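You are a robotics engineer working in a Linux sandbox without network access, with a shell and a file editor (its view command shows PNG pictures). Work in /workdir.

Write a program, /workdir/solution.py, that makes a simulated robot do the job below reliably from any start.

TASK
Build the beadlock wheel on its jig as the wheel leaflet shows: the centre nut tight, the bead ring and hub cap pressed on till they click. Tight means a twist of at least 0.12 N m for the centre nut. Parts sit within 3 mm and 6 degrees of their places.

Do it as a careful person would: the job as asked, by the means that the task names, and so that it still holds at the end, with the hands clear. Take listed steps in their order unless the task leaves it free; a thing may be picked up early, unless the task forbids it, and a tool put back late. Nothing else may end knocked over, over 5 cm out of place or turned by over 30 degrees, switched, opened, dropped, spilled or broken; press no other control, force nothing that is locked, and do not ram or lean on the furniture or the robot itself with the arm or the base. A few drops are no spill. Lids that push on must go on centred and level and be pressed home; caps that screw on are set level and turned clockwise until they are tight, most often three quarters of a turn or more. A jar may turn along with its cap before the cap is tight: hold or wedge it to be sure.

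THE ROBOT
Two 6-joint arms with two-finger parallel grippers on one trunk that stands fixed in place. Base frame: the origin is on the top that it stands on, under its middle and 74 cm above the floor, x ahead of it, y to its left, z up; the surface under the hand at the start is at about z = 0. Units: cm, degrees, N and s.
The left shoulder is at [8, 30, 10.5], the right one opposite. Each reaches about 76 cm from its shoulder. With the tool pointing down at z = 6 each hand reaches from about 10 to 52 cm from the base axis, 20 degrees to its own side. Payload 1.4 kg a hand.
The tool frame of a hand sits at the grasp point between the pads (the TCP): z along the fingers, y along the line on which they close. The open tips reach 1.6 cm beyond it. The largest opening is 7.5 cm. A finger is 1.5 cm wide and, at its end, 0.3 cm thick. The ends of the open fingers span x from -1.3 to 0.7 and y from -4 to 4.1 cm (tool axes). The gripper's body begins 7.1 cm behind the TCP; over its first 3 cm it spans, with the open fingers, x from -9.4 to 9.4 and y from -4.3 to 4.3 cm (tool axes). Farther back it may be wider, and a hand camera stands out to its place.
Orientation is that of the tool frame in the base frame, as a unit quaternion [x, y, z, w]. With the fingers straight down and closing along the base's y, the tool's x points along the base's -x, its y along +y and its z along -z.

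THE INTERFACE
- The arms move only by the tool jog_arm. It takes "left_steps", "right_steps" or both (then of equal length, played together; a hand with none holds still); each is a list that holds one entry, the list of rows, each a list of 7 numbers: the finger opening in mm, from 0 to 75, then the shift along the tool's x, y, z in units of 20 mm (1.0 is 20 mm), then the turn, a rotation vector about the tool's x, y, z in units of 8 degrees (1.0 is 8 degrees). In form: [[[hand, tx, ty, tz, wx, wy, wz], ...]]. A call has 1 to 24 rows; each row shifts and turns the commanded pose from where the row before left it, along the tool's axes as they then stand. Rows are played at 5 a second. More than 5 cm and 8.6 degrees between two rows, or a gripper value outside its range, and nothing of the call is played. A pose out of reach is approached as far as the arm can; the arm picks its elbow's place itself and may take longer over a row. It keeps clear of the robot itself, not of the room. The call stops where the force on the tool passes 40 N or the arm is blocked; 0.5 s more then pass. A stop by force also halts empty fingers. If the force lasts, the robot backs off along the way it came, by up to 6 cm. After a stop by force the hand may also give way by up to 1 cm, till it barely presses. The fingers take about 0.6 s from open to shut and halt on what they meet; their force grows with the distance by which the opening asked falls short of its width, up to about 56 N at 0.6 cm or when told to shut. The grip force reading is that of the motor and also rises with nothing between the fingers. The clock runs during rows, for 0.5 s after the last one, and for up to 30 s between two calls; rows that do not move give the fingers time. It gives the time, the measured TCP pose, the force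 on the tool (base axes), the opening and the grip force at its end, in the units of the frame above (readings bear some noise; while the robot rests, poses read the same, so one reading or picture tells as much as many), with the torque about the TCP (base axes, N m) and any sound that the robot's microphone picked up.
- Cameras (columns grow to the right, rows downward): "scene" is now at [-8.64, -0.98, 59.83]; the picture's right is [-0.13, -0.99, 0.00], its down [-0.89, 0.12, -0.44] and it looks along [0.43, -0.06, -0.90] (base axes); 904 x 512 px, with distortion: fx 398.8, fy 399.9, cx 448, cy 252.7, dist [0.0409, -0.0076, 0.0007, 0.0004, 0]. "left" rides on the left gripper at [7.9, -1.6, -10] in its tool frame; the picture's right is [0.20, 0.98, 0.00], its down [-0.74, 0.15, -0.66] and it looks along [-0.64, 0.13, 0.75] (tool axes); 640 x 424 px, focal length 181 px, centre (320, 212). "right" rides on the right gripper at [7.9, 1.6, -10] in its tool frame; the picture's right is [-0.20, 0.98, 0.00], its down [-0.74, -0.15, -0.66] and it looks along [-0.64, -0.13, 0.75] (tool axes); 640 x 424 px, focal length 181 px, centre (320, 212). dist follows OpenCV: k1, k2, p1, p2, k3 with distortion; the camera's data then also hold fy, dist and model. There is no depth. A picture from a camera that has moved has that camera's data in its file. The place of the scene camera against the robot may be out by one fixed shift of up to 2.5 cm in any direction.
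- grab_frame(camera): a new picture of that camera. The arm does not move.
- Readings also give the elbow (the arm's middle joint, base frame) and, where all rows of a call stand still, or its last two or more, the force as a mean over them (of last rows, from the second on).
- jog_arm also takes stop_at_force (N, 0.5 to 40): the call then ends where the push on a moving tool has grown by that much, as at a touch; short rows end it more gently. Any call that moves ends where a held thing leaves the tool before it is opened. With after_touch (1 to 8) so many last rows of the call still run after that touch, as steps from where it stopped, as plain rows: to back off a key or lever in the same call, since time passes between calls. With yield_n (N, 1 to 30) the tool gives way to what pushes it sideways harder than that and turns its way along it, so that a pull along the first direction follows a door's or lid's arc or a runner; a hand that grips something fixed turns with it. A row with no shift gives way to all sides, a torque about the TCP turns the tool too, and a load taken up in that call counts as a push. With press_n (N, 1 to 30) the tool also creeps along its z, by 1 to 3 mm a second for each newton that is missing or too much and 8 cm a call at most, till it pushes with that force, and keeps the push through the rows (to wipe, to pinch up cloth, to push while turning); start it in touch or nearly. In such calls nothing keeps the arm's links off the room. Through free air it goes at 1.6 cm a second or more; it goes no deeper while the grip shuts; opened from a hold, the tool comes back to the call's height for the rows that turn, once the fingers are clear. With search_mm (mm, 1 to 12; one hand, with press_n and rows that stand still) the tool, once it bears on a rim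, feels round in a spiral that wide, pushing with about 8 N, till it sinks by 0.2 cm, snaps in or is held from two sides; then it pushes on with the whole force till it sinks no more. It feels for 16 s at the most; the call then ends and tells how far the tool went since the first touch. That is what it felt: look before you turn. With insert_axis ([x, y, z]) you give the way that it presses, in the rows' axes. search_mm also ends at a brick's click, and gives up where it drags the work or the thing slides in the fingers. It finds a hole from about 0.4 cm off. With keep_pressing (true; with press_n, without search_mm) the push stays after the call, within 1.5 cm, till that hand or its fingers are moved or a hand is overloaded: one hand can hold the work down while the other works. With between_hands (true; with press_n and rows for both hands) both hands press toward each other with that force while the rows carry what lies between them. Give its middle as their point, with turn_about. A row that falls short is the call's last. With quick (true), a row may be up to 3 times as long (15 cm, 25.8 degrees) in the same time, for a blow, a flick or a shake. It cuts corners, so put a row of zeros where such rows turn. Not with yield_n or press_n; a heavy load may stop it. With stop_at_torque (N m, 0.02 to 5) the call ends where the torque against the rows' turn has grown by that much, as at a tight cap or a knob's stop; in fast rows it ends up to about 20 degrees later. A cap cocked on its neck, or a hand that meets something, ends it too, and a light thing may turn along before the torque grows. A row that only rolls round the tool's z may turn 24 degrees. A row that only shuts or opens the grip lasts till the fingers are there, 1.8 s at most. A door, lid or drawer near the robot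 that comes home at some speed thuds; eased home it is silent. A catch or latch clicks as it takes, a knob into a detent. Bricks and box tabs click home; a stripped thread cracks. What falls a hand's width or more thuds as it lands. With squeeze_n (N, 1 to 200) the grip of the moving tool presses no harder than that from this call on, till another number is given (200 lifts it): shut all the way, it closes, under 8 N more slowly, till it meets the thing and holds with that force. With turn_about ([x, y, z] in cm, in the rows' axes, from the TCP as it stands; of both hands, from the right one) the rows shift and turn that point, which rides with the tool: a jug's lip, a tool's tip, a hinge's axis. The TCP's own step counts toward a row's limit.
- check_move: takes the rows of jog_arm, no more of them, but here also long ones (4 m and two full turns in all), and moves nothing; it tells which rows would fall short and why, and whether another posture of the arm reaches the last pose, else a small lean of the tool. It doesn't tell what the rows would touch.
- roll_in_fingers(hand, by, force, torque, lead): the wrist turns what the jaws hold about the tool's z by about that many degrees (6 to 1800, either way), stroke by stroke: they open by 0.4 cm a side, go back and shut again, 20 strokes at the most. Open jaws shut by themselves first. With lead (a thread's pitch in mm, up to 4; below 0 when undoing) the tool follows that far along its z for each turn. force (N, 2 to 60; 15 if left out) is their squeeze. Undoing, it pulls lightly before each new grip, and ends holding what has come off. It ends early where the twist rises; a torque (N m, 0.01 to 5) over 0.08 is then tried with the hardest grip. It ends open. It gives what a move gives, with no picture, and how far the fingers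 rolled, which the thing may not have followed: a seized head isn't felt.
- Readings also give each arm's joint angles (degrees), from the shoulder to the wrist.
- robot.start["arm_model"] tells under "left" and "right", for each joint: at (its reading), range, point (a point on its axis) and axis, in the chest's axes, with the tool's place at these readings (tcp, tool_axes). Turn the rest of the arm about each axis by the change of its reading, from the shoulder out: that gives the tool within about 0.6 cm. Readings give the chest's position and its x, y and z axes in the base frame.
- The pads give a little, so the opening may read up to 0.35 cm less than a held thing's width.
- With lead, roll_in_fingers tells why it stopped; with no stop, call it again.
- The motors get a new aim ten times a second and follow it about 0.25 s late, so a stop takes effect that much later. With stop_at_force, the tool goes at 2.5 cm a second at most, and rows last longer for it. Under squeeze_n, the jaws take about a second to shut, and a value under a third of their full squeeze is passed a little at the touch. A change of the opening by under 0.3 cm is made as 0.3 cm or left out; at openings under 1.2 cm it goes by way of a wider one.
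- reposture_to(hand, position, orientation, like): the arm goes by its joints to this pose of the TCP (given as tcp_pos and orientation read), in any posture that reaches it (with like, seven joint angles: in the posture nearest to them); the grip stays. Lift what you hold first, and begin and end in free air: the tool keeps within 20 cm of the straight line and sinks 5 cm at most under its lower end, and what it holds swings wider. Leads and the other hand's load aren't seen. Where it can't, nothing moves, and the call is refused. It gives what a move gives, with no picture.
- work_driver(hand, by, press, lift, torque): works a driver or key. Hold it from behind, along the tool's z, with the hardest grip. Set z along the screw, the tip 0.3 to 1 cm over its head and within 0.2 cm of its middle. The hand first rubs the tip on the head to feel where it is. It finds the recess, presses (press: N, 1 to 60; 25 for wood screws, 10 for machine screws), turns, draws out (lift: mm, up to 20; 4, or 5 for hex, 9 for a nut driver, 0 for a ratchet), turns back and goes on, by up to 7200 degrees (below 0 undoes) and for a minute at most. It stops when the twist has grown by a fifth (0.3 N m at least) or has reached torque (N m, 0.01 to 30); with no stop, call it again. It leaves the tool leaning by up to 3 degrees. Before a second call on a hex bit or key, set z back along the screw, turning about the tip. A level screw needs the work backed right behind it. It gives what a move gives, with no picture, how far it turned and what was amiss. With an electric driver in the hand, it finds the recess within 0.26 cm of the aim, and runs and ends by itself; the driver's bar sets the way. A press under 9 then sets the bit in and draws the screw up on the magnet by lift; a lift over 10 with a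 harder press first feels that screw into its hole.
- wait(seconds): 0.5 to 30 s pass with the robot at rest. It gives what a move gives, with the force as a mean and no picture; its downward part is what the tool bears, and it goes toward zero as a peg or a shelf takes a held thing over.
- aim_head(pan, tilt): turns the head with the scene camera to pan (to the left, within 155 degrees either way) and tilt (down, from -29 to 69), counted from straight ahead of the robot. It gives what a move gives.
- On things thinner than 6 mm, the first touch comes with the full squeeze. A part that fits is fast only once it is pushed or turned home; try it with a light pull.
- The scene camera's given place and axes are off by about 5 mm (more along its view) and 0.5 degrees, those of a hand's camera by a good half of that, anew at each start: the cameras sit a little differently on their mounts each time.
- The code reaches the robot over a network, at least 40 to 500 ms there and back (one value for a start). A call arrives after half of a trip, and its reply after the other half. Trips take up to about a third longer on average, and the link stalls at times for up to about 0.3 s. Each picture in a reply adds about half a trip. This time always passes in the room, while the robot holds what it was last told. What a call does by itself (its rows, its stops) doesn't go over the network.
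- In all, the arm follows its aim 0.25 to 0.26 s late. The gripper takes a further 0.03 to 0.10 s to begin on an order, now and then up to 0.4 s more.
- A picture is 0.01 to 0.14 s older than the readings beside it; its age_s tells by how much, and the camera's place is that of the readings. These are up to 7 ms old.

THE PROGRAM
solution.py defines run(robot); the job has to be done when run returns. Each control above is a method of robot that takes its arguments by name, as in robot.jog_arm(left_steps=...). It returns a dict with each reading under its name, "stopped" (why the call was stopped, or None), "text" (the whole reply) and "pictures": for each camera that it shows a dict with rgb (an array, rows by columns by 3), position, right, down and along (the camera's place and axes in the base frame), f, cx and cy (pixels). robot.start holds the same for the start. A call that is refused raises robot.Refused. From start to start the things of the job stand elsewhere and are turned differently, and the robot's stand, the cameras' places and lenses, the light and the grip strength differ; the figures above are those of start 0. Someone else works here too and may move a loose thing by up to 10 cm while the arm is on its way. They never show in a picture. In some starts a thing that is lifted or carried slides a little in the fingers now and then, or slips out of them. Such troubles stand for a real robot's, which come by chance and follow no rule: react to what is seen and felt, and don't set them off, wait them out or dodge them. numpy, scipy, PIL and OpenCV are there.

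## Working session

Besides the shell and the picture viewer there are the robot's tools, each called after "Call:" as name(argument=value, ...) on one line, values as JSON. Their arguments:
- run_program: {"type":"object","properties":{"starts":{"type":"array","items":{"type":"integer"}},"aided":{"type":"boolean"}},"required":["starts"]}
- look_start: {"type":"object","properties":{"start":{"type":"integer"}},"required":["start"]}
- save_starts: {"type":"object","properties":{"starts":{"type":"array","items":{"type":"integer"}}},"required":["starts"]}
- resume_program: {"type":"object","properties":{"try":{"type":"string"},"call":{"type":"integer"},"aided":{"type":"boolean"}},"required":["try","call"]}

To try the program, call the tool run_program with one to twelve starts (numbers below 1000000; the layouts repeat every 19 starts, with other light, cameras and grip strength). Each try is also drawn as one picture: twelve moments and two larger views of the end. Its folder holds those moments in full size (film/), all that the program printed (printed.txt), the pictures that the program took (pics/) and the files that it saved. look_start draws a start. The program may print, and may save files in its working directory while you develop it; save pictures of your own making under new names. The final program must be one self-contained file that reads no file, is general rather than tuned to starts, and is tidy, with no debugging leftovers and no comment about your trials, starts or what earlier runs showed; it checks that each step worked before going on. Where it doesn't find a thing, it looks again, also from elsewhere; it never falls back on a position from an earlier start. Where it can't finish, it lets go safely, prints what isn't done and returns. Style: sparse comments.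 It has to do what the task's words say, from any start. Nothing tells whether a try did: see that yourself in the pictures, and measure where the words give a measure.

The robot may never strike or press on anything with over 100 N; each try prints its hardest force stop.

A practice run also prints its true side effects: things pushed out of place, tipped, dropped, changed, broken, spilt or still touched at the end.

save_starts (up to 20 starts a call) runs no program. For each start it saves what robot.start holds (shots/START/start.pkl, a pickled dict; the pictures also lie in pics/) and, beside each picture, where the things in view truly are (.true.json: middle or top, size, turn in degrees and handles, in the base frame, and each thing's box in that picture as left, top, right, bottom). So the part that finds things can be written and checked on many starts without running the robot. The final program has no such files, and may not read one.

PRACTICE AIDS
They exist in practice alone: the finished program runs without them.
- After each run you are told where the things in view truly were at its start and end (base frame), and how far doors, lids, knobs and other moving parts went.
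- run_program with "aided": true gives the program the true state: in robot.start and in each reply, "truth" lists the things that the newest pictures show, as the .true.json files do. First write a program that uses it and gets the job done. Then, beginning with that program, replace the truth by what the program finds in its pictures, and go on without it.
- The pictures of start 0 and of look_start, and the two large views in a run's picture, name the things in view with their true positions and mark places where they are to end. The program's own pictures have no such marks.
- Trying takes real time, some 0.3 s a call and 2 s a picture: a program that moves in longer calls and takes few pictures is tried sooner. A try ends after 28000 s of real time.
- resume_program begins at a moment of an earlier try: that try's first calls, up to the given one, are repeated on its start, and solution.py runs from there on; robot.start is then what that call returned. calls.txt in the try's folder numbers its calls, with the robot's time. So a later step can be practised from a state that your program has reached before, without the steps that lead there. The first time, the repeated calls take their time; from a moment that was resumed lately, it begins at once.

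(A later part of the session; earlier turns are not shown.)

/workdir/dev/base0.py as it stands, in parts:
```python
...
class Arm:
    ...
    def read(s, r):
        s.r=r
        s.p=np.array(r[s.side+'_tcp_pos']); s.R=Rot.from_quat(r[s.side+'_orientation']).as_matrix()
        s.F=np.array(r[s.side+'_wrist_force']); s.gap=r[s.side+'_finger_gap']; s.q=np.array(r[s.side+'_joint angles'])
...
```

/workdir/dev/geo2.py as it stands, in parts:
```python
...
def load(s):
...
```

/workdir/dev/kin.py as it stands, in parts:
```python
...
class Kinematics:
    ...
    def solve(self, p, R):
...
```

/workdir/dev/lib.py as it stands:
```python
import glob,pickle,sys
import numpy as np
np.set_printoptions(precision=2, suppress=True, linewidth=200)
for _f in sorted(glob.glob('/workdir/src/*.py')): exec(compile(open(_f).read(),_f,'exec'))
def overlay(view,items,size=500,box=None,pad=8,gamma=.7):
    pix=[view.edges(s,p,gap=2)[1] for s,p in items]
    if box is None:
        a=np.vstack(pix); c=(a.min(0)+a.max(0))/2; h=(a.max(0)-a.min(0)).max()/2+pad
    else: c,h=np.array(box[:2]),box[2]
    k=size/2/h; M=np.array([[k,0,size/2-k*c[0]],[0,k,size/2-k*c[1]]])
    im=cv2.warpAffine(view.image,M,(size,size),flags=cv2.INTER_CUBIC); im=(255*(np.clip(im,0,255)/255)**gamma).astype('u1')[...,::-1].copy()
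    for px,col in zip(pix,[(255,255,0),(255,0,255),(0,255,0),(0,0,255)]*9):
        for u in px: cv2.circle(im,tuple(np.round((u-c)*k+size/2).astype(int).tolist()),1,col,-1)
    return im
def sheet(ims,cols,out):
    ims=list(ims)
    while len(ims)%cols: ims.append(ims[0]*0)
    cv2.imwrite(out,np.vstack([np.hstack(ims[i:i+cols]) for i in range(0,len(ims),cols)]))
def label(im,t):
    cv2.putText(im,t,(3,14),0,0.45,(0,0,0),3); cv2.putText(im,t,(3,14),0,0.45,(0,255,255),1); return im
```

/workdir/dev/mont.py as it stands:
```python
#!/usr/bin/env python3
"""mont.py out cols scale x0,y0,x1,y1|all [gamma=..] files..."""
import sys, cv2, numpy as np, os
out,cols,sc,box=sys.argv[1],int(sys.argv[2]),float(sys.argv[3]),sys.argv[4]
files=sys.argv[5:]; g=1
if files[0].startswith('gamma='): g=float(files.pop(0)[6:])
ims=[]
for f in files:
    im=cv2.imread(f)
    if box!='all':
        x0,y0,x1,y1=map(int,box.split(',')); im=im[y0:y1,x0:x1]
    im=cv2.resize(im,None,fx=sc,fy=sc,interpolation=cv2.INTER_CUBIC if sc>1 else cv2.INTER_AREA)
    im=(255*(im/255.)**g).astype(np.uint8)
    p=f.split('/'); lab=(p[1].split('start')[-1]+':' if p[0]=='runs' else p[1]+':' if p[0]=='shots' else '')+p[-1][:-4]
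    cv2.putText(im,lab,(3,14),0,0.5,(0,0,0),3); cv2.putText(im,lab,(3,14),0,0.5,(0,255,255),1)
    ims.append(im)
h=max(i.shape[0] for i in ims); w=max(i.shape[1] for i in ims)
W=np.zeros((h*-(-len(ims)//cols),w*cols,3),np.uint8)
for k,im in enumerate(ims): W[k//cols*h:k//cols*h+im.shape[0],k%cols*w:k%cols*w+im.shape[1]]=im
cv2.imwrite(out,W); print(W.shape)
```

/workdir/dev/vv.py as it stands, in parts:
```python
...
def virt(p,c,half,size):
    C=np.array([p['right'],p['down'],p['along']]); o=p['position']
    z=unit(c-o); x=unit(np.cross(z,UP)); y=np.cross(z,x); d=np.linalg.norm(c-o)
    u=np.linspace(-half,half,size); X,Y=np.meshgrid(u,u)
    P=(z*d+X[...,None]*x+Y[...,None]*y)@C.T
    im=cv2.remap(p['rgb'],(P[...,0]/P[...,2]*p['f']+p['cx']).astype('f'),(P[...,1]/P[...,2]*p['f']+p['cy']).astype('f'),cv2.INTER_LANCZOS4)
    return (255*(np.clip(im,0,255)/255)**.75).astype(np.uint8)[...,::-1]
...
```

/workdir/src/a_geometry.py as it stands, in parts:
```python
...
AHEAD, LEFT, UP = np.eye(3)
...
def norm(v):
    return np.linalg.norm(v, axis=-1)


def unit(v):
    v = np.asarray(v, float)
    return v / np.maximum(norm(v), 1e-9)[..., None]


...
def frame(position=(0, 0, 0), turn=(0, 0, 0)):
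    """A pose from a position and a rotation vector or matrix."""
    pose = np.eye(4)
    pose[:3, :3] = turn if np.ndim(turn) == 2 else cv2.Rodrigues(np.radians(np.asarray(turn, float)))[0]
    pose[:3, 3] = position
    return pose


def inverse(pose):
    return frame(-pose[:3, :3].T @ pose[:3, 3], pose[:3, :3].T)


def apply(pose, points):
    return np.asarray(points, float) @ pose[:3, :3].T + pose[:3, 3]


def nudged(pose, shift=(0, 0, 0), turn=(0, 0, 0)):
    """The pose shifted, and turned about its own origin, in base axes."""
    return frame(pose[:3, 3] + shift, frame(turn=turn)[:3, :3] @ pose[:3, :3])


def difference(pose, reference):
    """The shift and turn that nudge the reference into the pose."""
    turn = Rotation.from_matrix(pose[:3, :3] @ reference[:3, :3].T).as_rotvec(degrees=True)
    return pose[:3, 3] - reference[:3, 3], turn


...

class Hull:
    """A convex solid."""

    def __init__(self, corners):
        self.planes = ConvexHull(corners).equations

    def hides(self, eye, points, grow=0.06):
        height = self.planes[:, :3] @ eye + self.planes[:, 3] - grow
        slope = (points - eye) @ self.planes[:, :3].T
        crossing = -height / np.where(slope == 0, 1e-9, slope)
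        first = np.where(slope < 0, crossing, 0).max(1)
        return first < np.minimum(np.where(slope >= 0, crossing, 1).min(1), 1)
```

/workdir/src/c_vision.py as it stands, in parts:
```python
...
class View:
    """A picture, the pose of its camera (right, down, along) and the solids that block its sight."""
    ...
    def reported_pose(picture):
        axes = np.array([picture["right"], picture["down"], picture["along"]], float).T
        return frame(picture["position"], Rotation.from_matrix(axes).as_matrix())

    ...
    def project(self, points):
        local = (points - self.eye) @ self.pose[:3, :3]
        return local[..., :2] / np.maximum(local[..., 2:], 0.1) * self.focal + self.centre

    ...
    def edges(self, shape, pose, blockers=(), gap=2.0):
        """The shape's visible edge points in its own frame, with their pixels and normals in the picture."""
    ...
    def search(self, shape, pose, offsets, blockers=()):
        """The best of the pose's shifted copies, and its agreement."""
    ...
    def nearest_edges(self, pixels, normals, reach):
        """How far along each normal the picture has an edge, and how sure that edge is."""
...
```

View /workdir/start0/pics/000_scene.png

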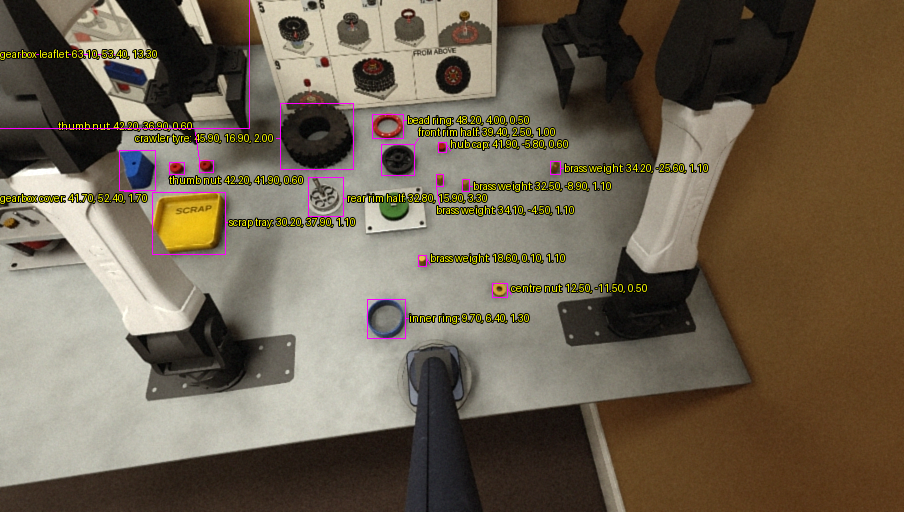

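```bash
cd /workdir && python3 - <<'E'
import pickle,json,numpy as np
s=pickle.load(open('shots/0/start.pkl','rb'))
print(s.keys()); print(s['arm_model']['right'])
print({k:v for k,v in s['pictures']['scene'].items() if k!='rgb'})
t=json.load(open('shots/0/pics/000_scene.true.json')); print(str(t)[:900])
for i in range(19):
    seen={}
    for c in ('scene','left','right'):
        t=json.load(open(f'shots/{i}/pics/000_{c}.true.json'))
        t=t if isinstance(t,list) else t.get('things',t)
        for x in t:
            c_=x.get('centre') or x.get('top')
            seen[(x['name'],tuple(np.round(c_[:2]).astype(int).tolist()))]=1
    ab={'brass weight':'W','inner ring':'I','bead ring':'B','front rim half':'F','rear rim half':'R','centre nut':'N','hub cap':'C','crawler tyre':'T'}
    print(i,' '.join(f"{ab[n]}{p[0]},{p[1]}" for n,p in sorted(seen) if n in ab))
E
```

```text
dict_keys(['stopped', 'text', 't', 'left_tcp_pos', 'left_orientation', 'left_wrist_force', 'left_ft_torque', 'left_finger_gap', 'left_grip_force', 'left_joint angles', 'left_elbow', 'right_tcp_pos', 'right_orientation', 'right_wrist_force', 'right_ft_torque', 'right_finger_gap', 'right_grip_force', 'right_joint angles', 'right_elbow', 'chest position', 'chest axes', 'head pan, tilt', 'pictures', 'arm_model'])
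{'at': [0.36, 26.6, 0.0, 73.82, 81.45, 89.79, 0.65], 'range': [[-148.0, 173.0], [-88.0, 118.0], [0.0, 0.0], [2.0, 175.0], [-88.0, 88.0], [2.0, 178.0], [-118.0, 118.0]], 'point': [[6.0, -30.0, -4.09], [8.0, -29.98, 0.0], [8.0, -29.98, 0.0], [19.82, -29.91, 23.61], [45.0, -29.75, 25.08], [48.71, -29.73, 17.56], [44.64, -29.74, 14.16]], 'axis': [[0.0, 0.0, 1.0], [-0.0063, 1.0, 0.0], [0.0, 0.0, 0.0], [-0.0063, 1.0, 0.0], [-0.0063, 1.0, 0.0], [-0.9995, -0.0063, 0.0326], [-0.0326, 0.0035, -0.9995]], 'slides': [False, False, False, False, False, False, False], 'tcp': [39.82, -29.67, 1.21], 'tool_axes': [[-0.9995, 0.005, 0.0327], [0.0051, 1.0, 0.0033], [-0.0326, 0.0035, -0.9995]]}
{'position': array([-8.64, -0.98, 59.83]), 'right': array([-0.1329, -0.9911,  0.    ]), 'down': array([-0.8915,  0.1195, -0.4369]), 'along': array([ 0.433 , -0.0581, -0.8995]), 'f': 398.8, 'cx': 448.0, 'cy': 252.7, 'fy': 399.9, 'dist': array([ 0.0409, -0.0076,  0.0007,  0.0004,  0.    ]), 'model': 'radial', 'age_s': 0.019}
{'time_s': 0.0, 'things': [{'name': 'rear rim half', 'centre': [32.8, 15.9, 3.3], 'size': [6.0, 6.0, 6.6], 'yaw': -74.0, 'tilt': 0, 'foot_top_z': [0.0, 6.6], 'box': [308, 177, 343, 216]}, {'name': 'brass weight', 'centre': [32.5, -8.9, 1.1], 'size': [1.2, 1.2, 2.2], 'yaw': 11.0, 'tilt': 0, 'foot_top_z': [0.0, 2.2], 'box': [462, 179, 469, 191]}, {'name': 'brass weight', 'centre': [34.1, -4.5, 1.1], 'size': [1.2, 1.2, 2.2], 'yaw': -111.0, 'tilt': 0, 'foot_top_z': [0.0, 2.2], 'box': [436, 174, 443, 186]}, {'name': 'brass weight', 'centre': [18.6, 0.1, 1.1], 'size': [1.2, 1.2, 2.2], 'yaw': -89.0, 'tilt': 0, 'foot_top_z': [0.0, 2.2], 'box': [418, 255, 426, 266]}, {'name': 'brass weight', 'centre': [34.2, -25.6, 1.1], 'size': [1.2, 1.2, 2.2], 'yaw': -179.0, 'tilt': 0, 'foot_top_z': [0.0, 2.2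], 'box': [550, 161, 560, 174]}, {'name': 'inner ring', 'centre': [9.7, 6.4, 1.3], 'size': [5.3, 5.3, 2.
0 B48,4 W19,0 W32,-9 W34,-26 W34,-4 N12,-12 T46,17 F39,2 C42,-6 I10,6 R33,16
1 B26,-49 W29,-28 W33,-45 W33,-25 W37,-43 N43,-37 T39,-15 F14,-53 C39,-39 I12,-10 R45,-47
2 B17,5 W22,-1 W32,-4 W36,12 W41,14 N40,9 T36,23 F42,1 C26,-20 I24,14 R24,-11
3 B38,9 W16,11 W32,-17 W35,-11 W47,1 N46,9 T44,23 F11,-3 C31,-13 I26,21 R40,-1
4 B34,20 W22,8 W29,8 W37,-11 W41,-14 N30,-18 T39,4 F22,-31 C32,-14 I5,11 R17,-18
5 B16,-13 W14,8 W17,-5 W24,-18 W35,-21 N35,-8 T37,21 F40,8 C38,1 I2,10 R11,-1
6 B34,-16 W6,-15 W14,-13 W20,-9 W31,-1 N20,9 T36,13 F41,-2 C14,-1 I38,24 R18,16
7 B45,-8 W15,14 W30,-7 W32,-14 W41,-23 N19,-12 T40,21 F48,6 C26,-22 I38,8 R15,3
8 B32,-24 W12,0 W34,-6 W49,-17 W50,3 N19,-3 T38,24 F30,12 C18,1 I15,10 R26,24
9 B17,17 W18,-3 W23,-23 W27,-24 W44,3 N39,-12 T44,23 F45,-20 C48,-9 I15,3 R26,-11
10 B32,-14 W14,-26 W24,-9 W33,-31 W47,-4 N38,0 T42,17 F17,14 C42,-14 I28,13 R17,1
11 B24,-1 W16,6 W28,-37 W34,-8 W40,-6 N25,-23 T37,4 F33,-14 C44,-14 I24,10 R3,-11
12 B30,-21 W19,-26 W27,-27 W42,-4 W48,-18 N27,8 T39,13 F16,0 C34,-34 I19,13 R17,-18
13 B34,-15 W8,15 W10,-17 W32,-3 W42,5 N25,8 T35,15 F13,-5 C18,-22 I23,15 R15,6
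14 B40,-6 W31,-14 W35,-18 W39,-15 W41,-23 N33,-6 T40,19 F38,7 C35,-22 I24,-9 R11,2
15 B47,-9 W19,3 W22,8 W30,-18 W40,-18 N33,-5 T40,22 F42,11 C40,0 I39,-5 R20,-4
16 B24,-8 W16,8 W31,-3 W35,-4 W45,-5 N28,-14 T40,18 F10,1 C11,15 I14,23 R27,16
17 B11,8 W19,6 W23,-20 W26,13 W30,-17 N42,7 T44,17 F28,-9 C16,-2 I31,19 R47,-3
18 B15,-9 W24,-22 W26,-5 W32,-15 W33,-11 N9,-2 T41,9 F21,14 C36,-20 I29,23 R44,-6
```

```bash
cd /workdir && ls v runs/005_start9/pics runs/006_start9/pics | head -100; cat solution.py | sed -n 1,5p; python3 - <<'E'
import pickle
log,start=pickle.load(open('runs/007_start4/ba.pkl','rb'))
print([(e['n'],e['side'][0],e['ns']) for e in log])
E
```

```text
runs/005_start9/pics:
000_left.json
000_left.png
000_right.json
000_right.png
000_scene.json
000_scene.png
005_right.json
005_right.png
006_right.json
006_right.png
007_right.json
007_right.png
012_right.json
012_right.png
013_right.json
013_right.png
014_right.json
014_right.png
019_right.json
019_right.png
020_right.json
020_right.png
021_right.json
021_right.png
026_right.json
026_right.png
027_right.json
027_right.png
028_right.json
028_right.png
033_right.json
033_right.png
034_right.json
034_right.png
035_right.json
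035_right.png
040_right.json
040_right.png
041_right.json
041_right.png
042_right.json
042_right.png

runs/006_start9/pics:
000_left.json
000_left.png
000_right.json
000_right.png
000_scene.json
000_scene.png
005_left.json
005_left.png
006_left.json
006_left.png
007_left.json
007_left.png
012_left.json
012_left.png
013_left.json
013_left.png
014_left.json
014_left.png
019_left.json
019_left.png
020_left.json
020_left.png
021_left.json
021_left.png
026_left.json
026_left.png
027_left.json
027_left.png
028_left.json
028_left.png
033_left.json
033_left.png
034_left.json
034_left.png
035_left.json
035_left.png
040_left.json
040_left.png
041_left.json
041_left.png
042_left.json
042_left.png
047_left.json
047_left.png
048_left.json
048_left.png
049_left.json
049_left.png
054_left.json
054_left.png
055_left.json
055_left.png
056_left.json
056_left.png
061_left.json
import numpy as np, pickle, cv2
from scipy.spatial.transform import Rotation as Rot
np.set_printoptions(precision=2, suppress=True, linewidth=200)
DOWN = np.diag([-1., 1., -1.])
def rot(axis, deg):
[('rand', 'r', 3), ('rand', 'r', 4), ('rand', 'r', 3), ('rand', 'r', 4), ('rand', 'r', 3), ('rand', 'r', 4), ('rand', 'r', 4), ('rand', 'r', 0), ('rand', 'r', 1), ('rand', 'r', 4), ('rand', 'r', 4), ('rand', 'r', 4), ('rand', 'r', 4), ('rand', 'r', 4), ('rand', 'r', 0), ('rand', 'r', 0), ('rand', 'r', 3), ('rand', 'r', 4), ('rand', 'r', 3), ('rand', 'r', 4), ('rand', 'r', 0), ('rand', 'r', 4), ('rand', 'r', 3), ('rand', 'r', 3), ('rand', 'r', 4), ('rand', 'r', 4), ('c', 'r', 4), ('from[1, 0, 0]', 'r', 4), ('from[-1, 0, 0]', 'r', 4), ('from[0, 1, 0]', 'r', 4), ('from[0, -1, 0]', 'r', 4), ('from[0, 0, 1]', 'r', 4), ('from[0, 0, -0.6]', 'r', 4), ('open50', 'r', 3), ('open30', 'r', 3), ('open12', 'r', 4), ('open0', 'r', 4), ('rand',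 'l', 3), ('rand', 'l', 0), ('rand', 'l', 0), ('rand', 'l', 4), ('rand', 'l', 4), ('rand', 'l', 0), ('rand', 'l', 0), ('rand', 'l', 4), ('rand', 'l', 4), ('rand', 'l', 4), ('rand', 'l', 0), ('rand', 'l', 0), ('rand', 'l', 0), ('rand', 'l', 0), ('rand', 'l', 3), ('rand', 'l', 4), ('rand', 'l', 1), ('rand', 'l', 0), ('rand', 'l', 0), ('rand', 'l', 4), ('rand', 'l', 4), ('rand', 'l', 0), ('rand', 'l', 0), ('rand', 'l', 4), ('rand', 'l', 3), ('rand', 'l', 3), ('c', 'l', 4), ('from[1, 0, 0]', 'l', 4), ('from[-1, 0, 0]', 'l', 4), ('from[0, 1, 0]', 'l', 4), ('from[0, -1, 0]', 'l', 4), ('from[0, 0, 1]', 'l', 4), ('from[0, 0, -0.6]', 'l', 4), ('open50', 'l', 4), ('open30', 'l', 3), ('open12', 'l', 4), ('open0', 'l', 4)]
```

```bash
cd /workdir && python3 - <<'E'
import pickle,cv2,numpy as np
ims=[]
for s in (4,6):
  log,start=pickle.load(open(f'runs/007_start{s}/ba.pkl','rb'))
  for e in log:
    if e['side']==('right' if s==4 else 'left') and e['n'] in ('c','open30','open0'):
        im=e['pic']['rgb'][60:,60:580,::-1]
        ims.append((255*(im/255.)**.55).astype('u1'))
cv2.imwrite('v/a.png',np.vstack([np.hstack(ims[:3]),np.hstack(ims[3:])]))
E
```

```text
(no output)
```

View /workdir/v/a.png

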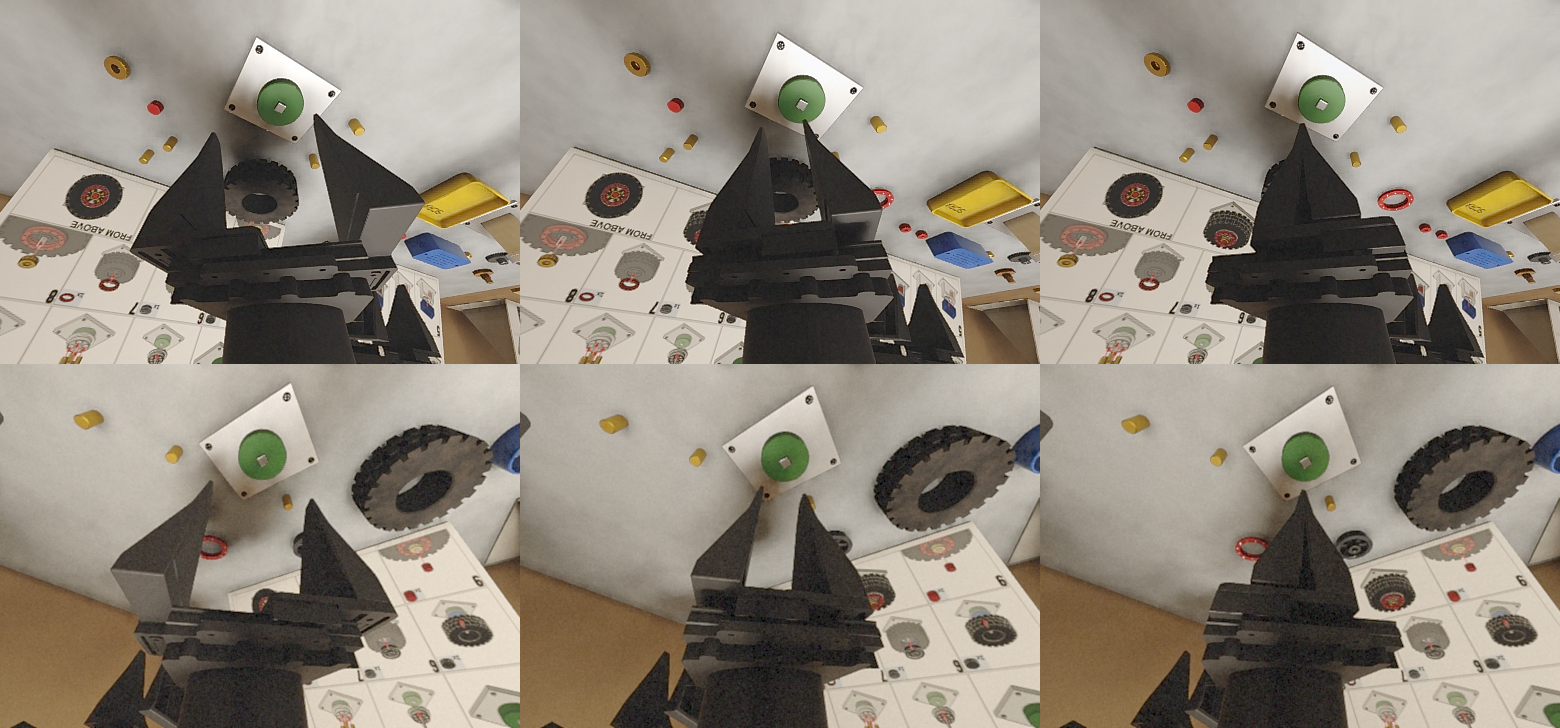

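```bash
cd /workdir && python3 - <<'E'
import pickle,cv2,numpy as np
ims=[]
log,start=pickle.load(open(f'runs/007_start4/ba.pkl','rb'))
L=[e for e in log if e['side']=='right']
print([e['r']['right_finger_gap'] for e in L][-8:])
st=np.array([e['pic']['rgb'] for e in L if e['n']=='rand']).astype('f')
m=np.sort(st,0)[8:-3].mean(0)
for im in [m]+[e['pic']['rgb'] for e in L if e['n'] in('open30',)]:
    im=cv2.resize(im[160:320,180:500,::-1].astype('f'),None,fx=4,fy=4,interpolation=cv2.INTER_CUBIC)
    ims.append((255*(np.clip(im,0,140)/140.)**.5).astype('u1'))
cv2.imwrite('v/a.png',np.vstack(ims))
E
```

```text
[7.51, 7.51, 7.51, 7.51, 5.0, 3.01, 1.21, 0.0]
```

View /workdir/v/a.png

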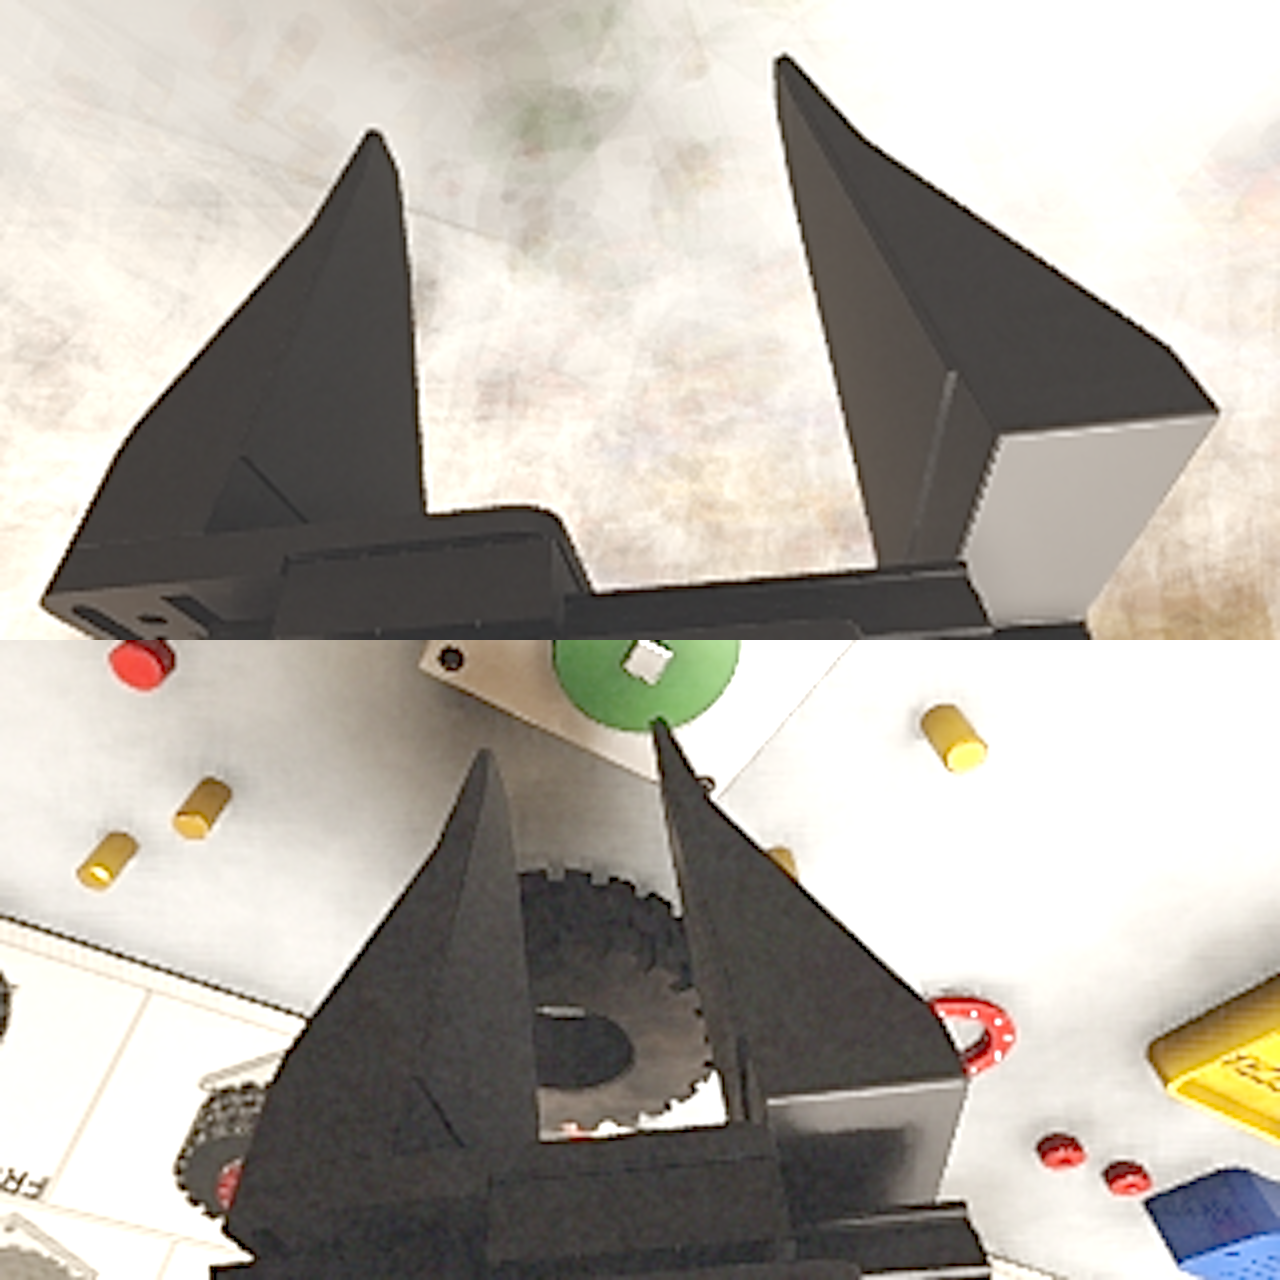

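```bash
cd /workdir/dev && cat > fing.py <<'E'
from lib import *
from scipy.optimize import least_squares
def tool(r,sd): return frame(r[sd+'_tcp_pos'],Rotation.from_quat(r[sd+'_orientation']).as_matrix())
log,start=pickle.load(open(f'../runs/007_start4/ba.pkl','rb'))
M=inverse(tool(start,'right'))@View.reported_pose(start['pictures']['right']); v=View(start['pictures']['right'],M)
def bp(u,ax,val):
    u=(np.array(u)+.5)/4-.5+(180,160); d=M[:3,:3]@np.r_[(u-v.centre)/v.focal,1]; return v.eye+d*(val-v.eye[ax])/d[ax]
for u in [(378,130),(400,178),(410,260),(427,515),(243,457),(300,300),(205,530)]: print('L',bp(u,1,-3.75))
for u in [(778,58),(776,80),(880,568),(955,372),(1000,437),(960,560)]: print('R',bp(u,1,3.75))
# tips in all starts
for sd in ('right','left'):
  T=[]
  for i in range(19):
    s=pickle.load(open(f'../shots/{i}/start.pkl','rb')); M=inverse(tool(s,sd))@View.reported_pose(s['pictures'][sd]); T.append(M[:3,3])
  print(np.mean(T,0),np.std(T,0))
E
python3 fing.py; python3 mont.py ../v/a.png 5 2 250,160,400,240 gamma=0.6 ../shots/{0,1,2,3,4,5,6,7,8,9,10,11,12,13,14}/pics/000_right.png
```

```text
L [ 0.19 -3.75  2.33]
L [-1.12 -3.75  2.34]
L [-2.37 -3.75  1.04]
L [-5.34 -3.75 -3.18]
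L [ 0.7  -3.75 -5.34]
L [ 0.7  -3.75 -2.79]
L [ 0.89 -3.75 -6.32]
R [ 1.95  3.75 -0.49]
R [ 1.47  3.75 -0.33]
R [-2.35  3.75 -6.04]
R [ 2.65  3.75 -6.59]
R [ 2.84  3.75 -7.28]
R [ 0.93  3.75 -7.31]
[  7.87   1.64 -10.03] [0.04 0.04 0.02]
[ 7.87 -1.63 -9.91] [0.04 0.04 0.03]
(480, 1500, 3)
```

View /workdir/v/a.png

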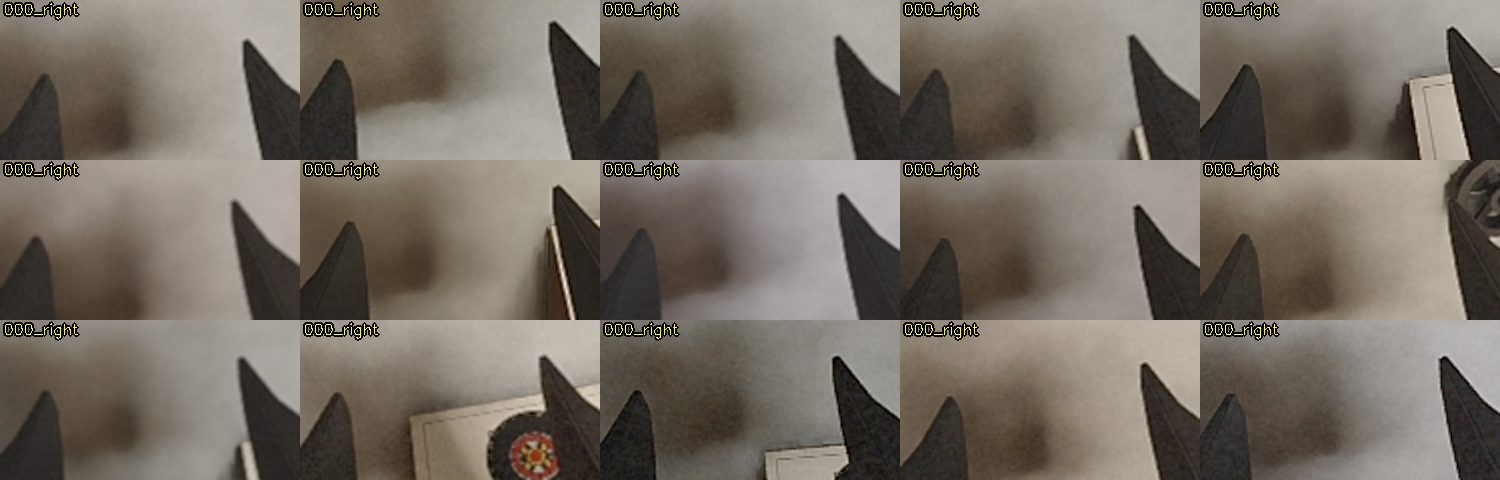

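```bash
cd /workdir && python3 - <<'E'
s=open('src/a_geometry.py').read()
i=s.index('class Hull:')
s=s[:i]+'''class Hulls:
    """A solid made of convex pieces, each given by its corners."""

    def __init__(self, *pieces):
        self.pieces = [ConvexHull(corners) for corners in pieces]

    def hides(self, eye, points, grow=0.08):
        hidden = np.zeros(len(points), bool)
        for piece in self.pieces:
            height = piece.equations @ np.append(eye, 1) - grow
            slope = (points - eye) @ piece.equations[:, :3].T
            crossing = -height / np.where(slope == 0, 1e-9, slope)
            first = np.where(slope < 0, crossing, 0).max(1)
            hidden |= first < np.minimum(np.where(slope >= 0, crossing, 1).min(1), 1)
        return hidden

    def outline(self, eye, spacing):
        """Points and tangents of the silhouette."""
        points, tangents = [], []
        for piece in self.pieces:
            facing = piece.equations @ np.append(eye, 1) > 0
            for face, corner in np.argwhere(facing[:, None] & ~facing[piece.neighbors]):
                a, b = piece.points[np.delete(piece.simplices[face], corner)]
                count = int(norm(b - a) / spacing) + 1
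                edge = a + (b - a) * (np.arange(count)[:, None] + 0.5) / count
                beside = 0.02 * unit(np.cross(b - a, a - eye))
                beyond = [self.hides(eye, eye + 3 * (edge + side * beside - eye), 0) for side in (-1, 1)]
                points.append(edge[beyond[0] != beyond[1]])
                tangents.append(np.tile(unit(b - a), (len(points[-1]), 1)))
        return np.vstack(points), np.vstack(tangents)

'''
open('src/a_geometry.py','w').write(s)
E
cd dev && cat > fing.py <<'E'
from lib import *
from scipy.optimize import least_squares
def tool(r,sd): return frame(r[sd+'_tcp_pos'],Rotation.from_quat(r[sd+'_orientation']).as_matrix())
D=[];Ms=[]
for i in range(19):
  s=pickle.load(open(f'../shots/{i}/start.pkl','rb'))
  log=pickle.load(open(f'../runs/007_start{i}/ba.pkl','rb'))[0] if i in (4,6) else []
  for sd in ('right','left'):
    M=inverse(tool(s,sd))@View.reported_pose(s['pictures'][sd]); Ms.append(M); D.append((len(Ms)-1,View(s['pictures'][sd],M),s[sd+'_finger_gap']))
    for e in log:
        if e['side']==sd and e['n'].startswith('open'): D.append((len(Ms)-1,View(e['pic'],M),e['r'][sd+'_finger_gap']))
def hand(S,gap):
    return Hulls(*[[(x,side*(gap/2+y),z) for z,a,b,t in S[k:k+2] for x in (a,b) for y in (0,t)] for side in (-1,1) for k in range(len(S)-1)])
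S=np.array([[1.6,-.5,.65,.25],[-1.5,-3.3,.7,.9],[-6.2,-7.5,1.2,2.6],[-7.1,-8,1.5,2.7]])
P=[frame() for _ in Ms]; sp=np.array([.2]*3+[.2]*3)
off=np.array([[a,b,0] for a in np.arange(-.9,.91,.06) for b in np.arange(-.7,.71,.06)])
for k,v,g in D:
    if g>7: P[k]=max((v.search(hand(S[:2],g),frame(z*unit(v.eye)),off) for z in (-.45,-.15,.15,.45)),key=lambda a:a[1])[0]
free=[(0,1),(0,2),(0,3),(1,0),(1,1),(1,2),(1,3),(2,0),(2,1),(2,2),(2,3)]
for it in range(14):
    rows=[];ys=[];n=len(free)+6*len(Ms); H=np.zeros((n,n)); b=np.zeros(n); res=[]
    for k,v,g in D:
        h=hand(S[:3],g); l,px,nr=v.edges(h,P[k]); keep=(l[:,2]>S[2,0]+.2)&(px[:,1]<280); l,px,nr=l[keep],px[keep],nr[keep]
        reach=max(1.5,6*.75**it); m,w=v.nearest_edges(px,nr,reach); w=w/(1+(m/(.3*reach))**2)*(1 if g>7 else 4)/.5**2; res+=list(m)
        seg=(l[:,2]<S[1,0]).astype(int); t=(l[:,2]-S[seg,0])/(S[seg+1,0]-S[seg,0]); sec=S[seg]*(1-t[:,None])+S[seg+1]*t[:,None]
        u=(l[:,0]-sec[:,1])/(sec[:,2]-sec[:,1]); y=(abs(l[:,1])-g/2)/sec[:,3]; J=[]
        for i,j in free:
            a=(seg==i)*(1-t)+(seg+1==i)*t; d=[UP*a[:,None],AHEAD*(a*(1-u))[:,None],AHEAD*(a*u)[:,None],LEFT*(a*y*np.sign(l[:,1]))[:,None]][j]
            J.append(((v.project(apply(P[k],l+.01*d))-px)*nr).sum(1)/.01)
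        for d in np.eye(6)*.01: J.append(((v.project(apply(nudged(P[k],d[:3],d[3:]),l))-px)*nr).sum(1)/.01)
        J=np.array(J).T; ix=np.r_[:len(free),len(free)+6*k+np.arange(6)]; H[np.ix_(ix,ix)]+=J.T@(J*w[:,None]); b[ix]+=J.T@(w*m)
    x=np.array([np.concatenate(difference(p,frame())) for p in P]); pw=np.r_[[30]*len(free),np.tile(1/sp**2,len(P))*10]
    d=np.linalg.solve(H+np.diag(pw),b-pw*np.r_[[0]*len(free),x.ravel()])
    for (i,j),a in zip(free,d): S[i,j]+=a
    P=[nudged(p,*a.reshape(2,3)) for p,a in zip(P,d[len(free):].reshape(-1,6))]
print(S,np.median(np.abs(res)),x.mean(0),x.std(0),x[::2].mean(0),x[1::2].mean(0)); print(x[[8,9,12,13]])
sheet([overlay(v,[(hand(S,g),P[k])],450,(320,230,100)) for k,v,g in D[7:13]],3,'../v/a.png')
E
python3 fing.py; cd ..; python3 dev/fitmodel.py runs/007_start4 runs/007_start6 | grep -A2 "'gl'\] " | cut -c1-150
```

```text
[[ 1.6  -0.55  0.56  0.24]
 [-1.25 -2.72  0.71  0.66]
 [-7.48 -5.29  0.6   3.36]
 [-7.1  -8.    1.5   2.7 ]] 0.2706840392202139 [ 0.   -0.01 -0.12 -0.05 -0.    0.01] [0.28 0.2  0.25 0.1  0.06 0.08] [-0.05  0.04 -0.11 -0.02  0.02  0.  ] [ 0.05 -0.06 -0.12 -0.07 -0.02  0.02]
[[ 0.15  0.39 -0.01  0.07  0.19 -0.18]
 [ 0.18 -0.07 -0.62 -0.24 -0.28 -0.19]
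 [ 0.36  0.57 -0.19 -0.09  0.05  0.33]
 [ 0.09  0.19  0.01 -0.37 -0.03 -0.08]]
['off', 'camt', 'camr', 'sag', 'lash', 'gl'] rms mm,deg [0.46 0.32 0.37 0.07 0.07 0.08] gauge [ 1.74 -0.95  0.61  0.06 -1.16 -1.97  2.42]
   R off [ 0.85  0.83 -0.39  1.36  1.37 -0.04] camt [-0.11 -0.3  -0.05] camr [0.09 0.01 0.05] sag [0.02 0.2  0.2  0.5 ] lash [-0.13  0.02  0.03 -0.02 
   L off [-0.09  0.87 -0.83  2.08  1.47  1.51] camt [-0.24 -0.01  0.41] camr [-0.16  0.49 -0.01] sag [0.02 0.29 0.15 0.11] lash [-0.12 -0.04 -0.03 -0.
--
['off', 'camt', 'camr', 'sag', 'lash', 'gl'] rms mm,deg [0.46 0.32 0.33 0.04 0.05 0.08] gauge [ 0.4  -1.5   0.4  -0.08 -0.76 -3.03  1.97]
   R off [ 1.29  0.1  -0.14 -3.03 -1.16 -2.23] camt [-0.21 -0.42 -0.02] camr [ 0.23 -0.06  0.05] sag [0.04 0.08 0.17 0.11] lash [-0.13 -0.02  0.    0.
   L off [-1.13  0.24 -0.63  0.49  1.3   0.84] camt [-0.01 -0.15 -0.12] camr [-0.06  0.16  0.01] sag [0.03 0.2  0.24 0.41] lash [-0.1  -0.02 -0.01 -0.
```

View /workdir/v/a.png

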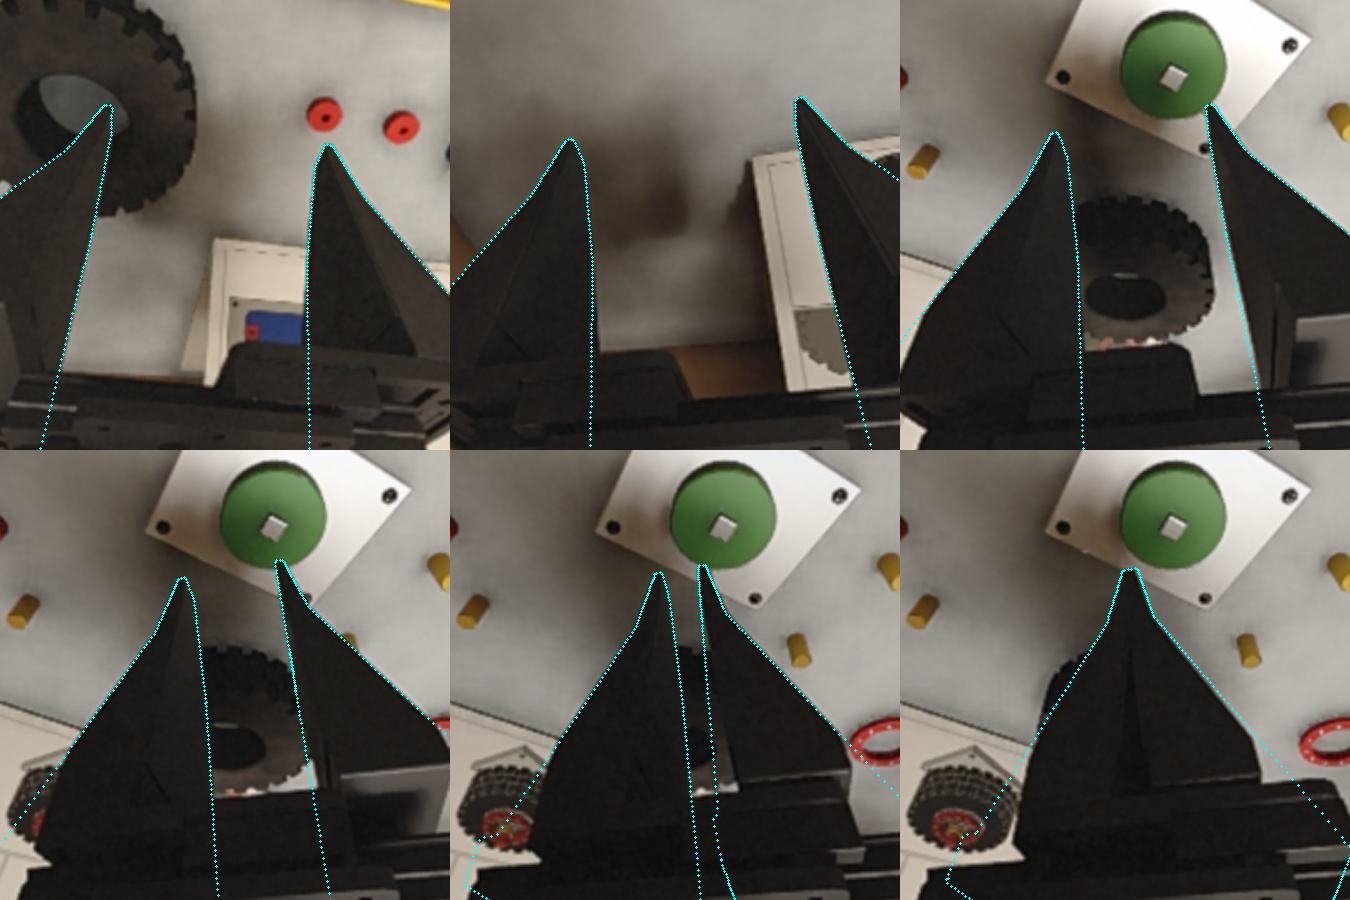

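```bash
cd /workdir && ls v; python3 - <<'E'
import pickle
for r in ('005_start9','006_start9','006_start17'):
    try:
        l=pickle.load(open(f'runs/{r}/log.pkl','rb')); l=l[0] if isinstance(l,tuple) else l
        e=l[0]; print(r,len(l),type(e), [ (x[0] if not isinstance(x,dict) else x.get('n')) for x in l][::3])
    except Exception as ex: print(r,ex)
E
ls runs/006_start17/pics/*.png | tr '\n' ' ' | sed 's#runs/006_start17/pics/##g'; ls runs/00[2-4]*/pics/*.png | tr '\n' ' ' | cut -c1-1500
```

```text
a.png
b.png
005_start9 6 <class 'tuple'> ['rear rim half', 'centre nut']
006_start9 12 <class 'tuple'> ['jig', 'inner ring', 'bead ring', 'crawler tyre']
006_start17 9 <class 'tuple'> ['front rim half', 'hub cap', 'brass weight']
000_left.png 000_right.png 000_scene.png 005_right.png 006_right.png 007_right.png 011_right.png 012_right.png 013_right.png 018_right.png 019_right.png 020_right.png 025_right.png 026_right.png 027_right.png 032_right.png 033_right.png 034_right.png 038_right.png 039_right.png 040_right.png 045_right.png 046_right.png 047_right.png 052_right.png 053_right.png 054_right.png 059_right.png 060_right.png 061_right.png runs/002_start0/pics/000_left.png runs/002_start0/pics/000_right.png runs/002_start0/pics/000_scene.png runs/002_start0/pics/002_scene.png runs/002_start0/pics/004_scene.png runs/002_start0/pics/006_scene.png runs/002_start0/pics/008_scene.png runs/002_start0/pics/010_scene.png runs/003_start0/pics/000_left.png runs/003_start0/pics/000_right.png runs/003_start0/pics/000_scene.png runs/003_start0/pics/006_right.png runs/003_start0/pics/008_right.png runs/003_start0/pics/010_right.png runs/003_start0/pics/013_right.png runs/003_start0/pics/015_right.png runs/003_start0/pics/017_right.png runs/003_start0/pics/021_right.png runs/003_start0/pics/024_right.png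 runs/003_start0/pics/027_right.png runs/003_start0/pics/031_right.png runs/003_start0/pics/033_right.png runs/003_start0/pics/036_right.png runs/003_start0/pics/040_right.png runs/003_start0/pics/045_right.png runs/004_start1/pics/000_left.png runs/004_start1/pics/000_right.png runs/004_start1/pics/000_scene.png runs/004_start2/pics/000_left.png runs/004_start2/pics/000_right.png runs/004_start2/pics/000_scene.png runs/004_start2/pics/005_right.png runs/004_start2/pics/009_right.png runs/004_start2/pics/012_right.png runs/004_start2/pics/016_right.png runs/004_start2/pics/019_right.png runs/004_start2/pics/023_right.png runs/004_start2/pics/026_right.png runs/004_start2/pics/033_left.png runs/004_start2/pics/038_left.png runs/004_start2/pics/043_left.png runs/004_start2/pics/048_left.png 
```

```bash
cd /workdir && cat dev/vv.py | head -30; python3 - <<'E'
import pickle
l=pickle.load(open(f'runs/006_start9/log.pkl','rb')); l=l[0] if isinstance(l,tuple) else l
print([type(x) for x in l[0]], [x if not isinstance(x,(dict,list)) else len(x) for x in l[0]])
E
python3 dev/mont.py v/a.png 3 0.8 all gamma=0.6 runs/003_start0/pics/0{06,13,21,27,33,40}_right.png
```

```text
import pickle,sys,cv2,numpy as np
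sys.path.insert(0,'/workdir/dev')
from kin import *
def virt(p,c,half,size):
    C=np.array([p['right'],p['down'],p['along']]); o=p['position']
    z=unit(c-o); x=unit(np.cross(z,UP)); y=np.cross(z,x); d=np.linalg.norm(c-o)
    u=np.linspace(-half,half,size); X,Y=np.meshgrid(u,u)
    P=(z*d+X[...,None]*x+Y[...,None]*y)@C.T
    im=cv2.remap(p['rgb'],(P[...,0]/P[...,2]*p['f']+p['cx']).astype('f'),(P[...,1]/P[...,2]*p['f']+p['cy']).astype('f'),cv2.INTER_LANCZOS4)
    return (255*(np.clip(im,0,255)/255)**.75).astype(np.uint8)[...,::-1]
def grid(ims,cols,out):
    while len(ims)%cols: ims.append(ims[0]*0)
    cv2.imwrite(out,np.vstack([np.hstack(ims[i:i+cols]) for i in range(0,len(ims),cols)]))
[<class 'str'>, <class 'numpy.ndarray'>, <class 'dict'>] ['jig', array([29.7,  2.9,  1. ]), 9]
(678, 1536, 3)
```

View /workdir/v/a.png

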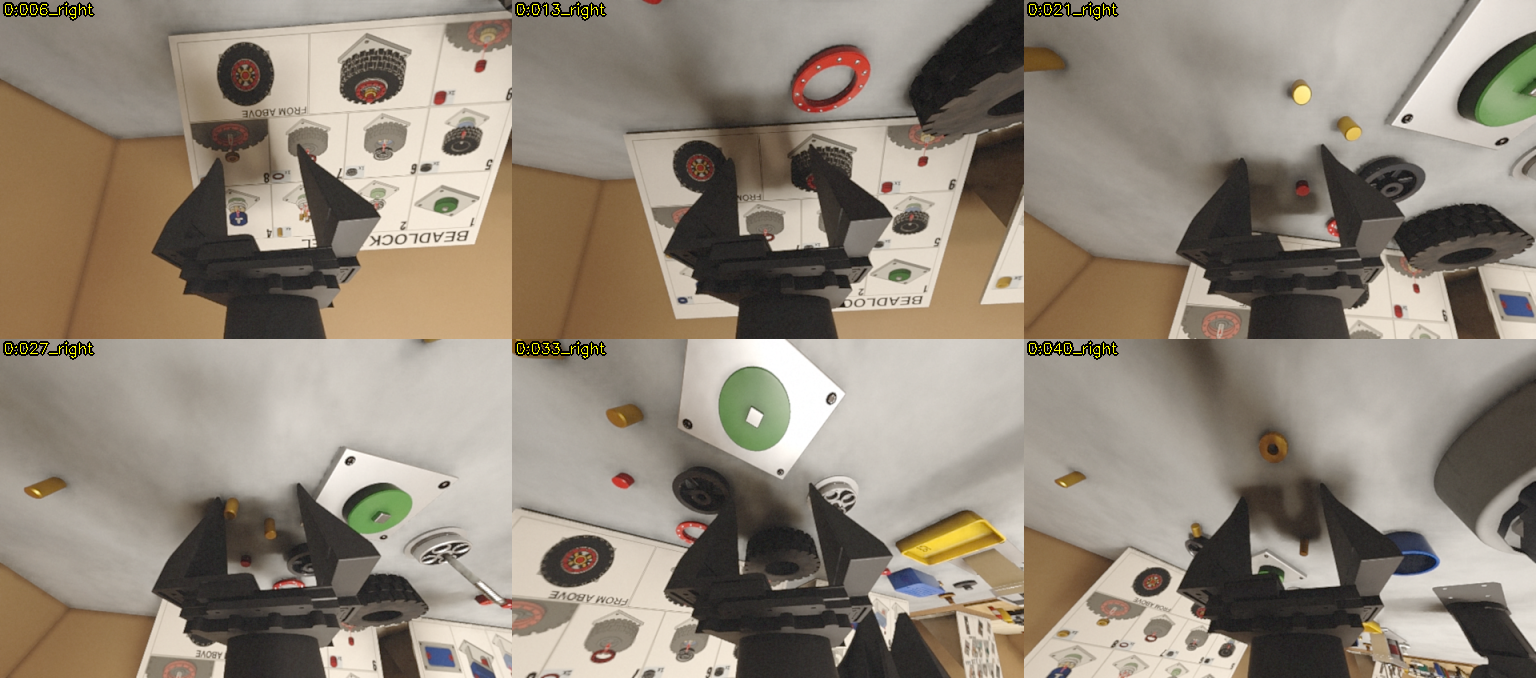

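```bash
cd /workdir/dev && python3 - <<'E'
from vv import *
ims=[]
for r,names in (('006_start9',('crawler tyre','bead ring')),('006_start17',('front rim half',)),('005_start9',('rear rim half',))):
    l=pickle.load(open(f'../runs/{r}/log.pkl','rb')); l=l[0] if isinstance(l,tuple) else l
    for n in names:
        for _,c,p in [e for e in l if e[0]==n][1:]: ims.append(virt(p,c,7.5 if 'tyre' in n else 5,380))
im=cv2.imread('../runs/003_start0/pics/006_right.png')[::-1,::-1]
im=cv2.resize(im[110:380,20:430],(1520,1000),interpolation=cv2.INTER_LANCZOS4)[100:900]
cv2.imwrite('../v/a.png',np.vstack([np.hstack(ims[:4]),np.hstack(ims[4:]),im]))
E
```

```text
(no output)
```

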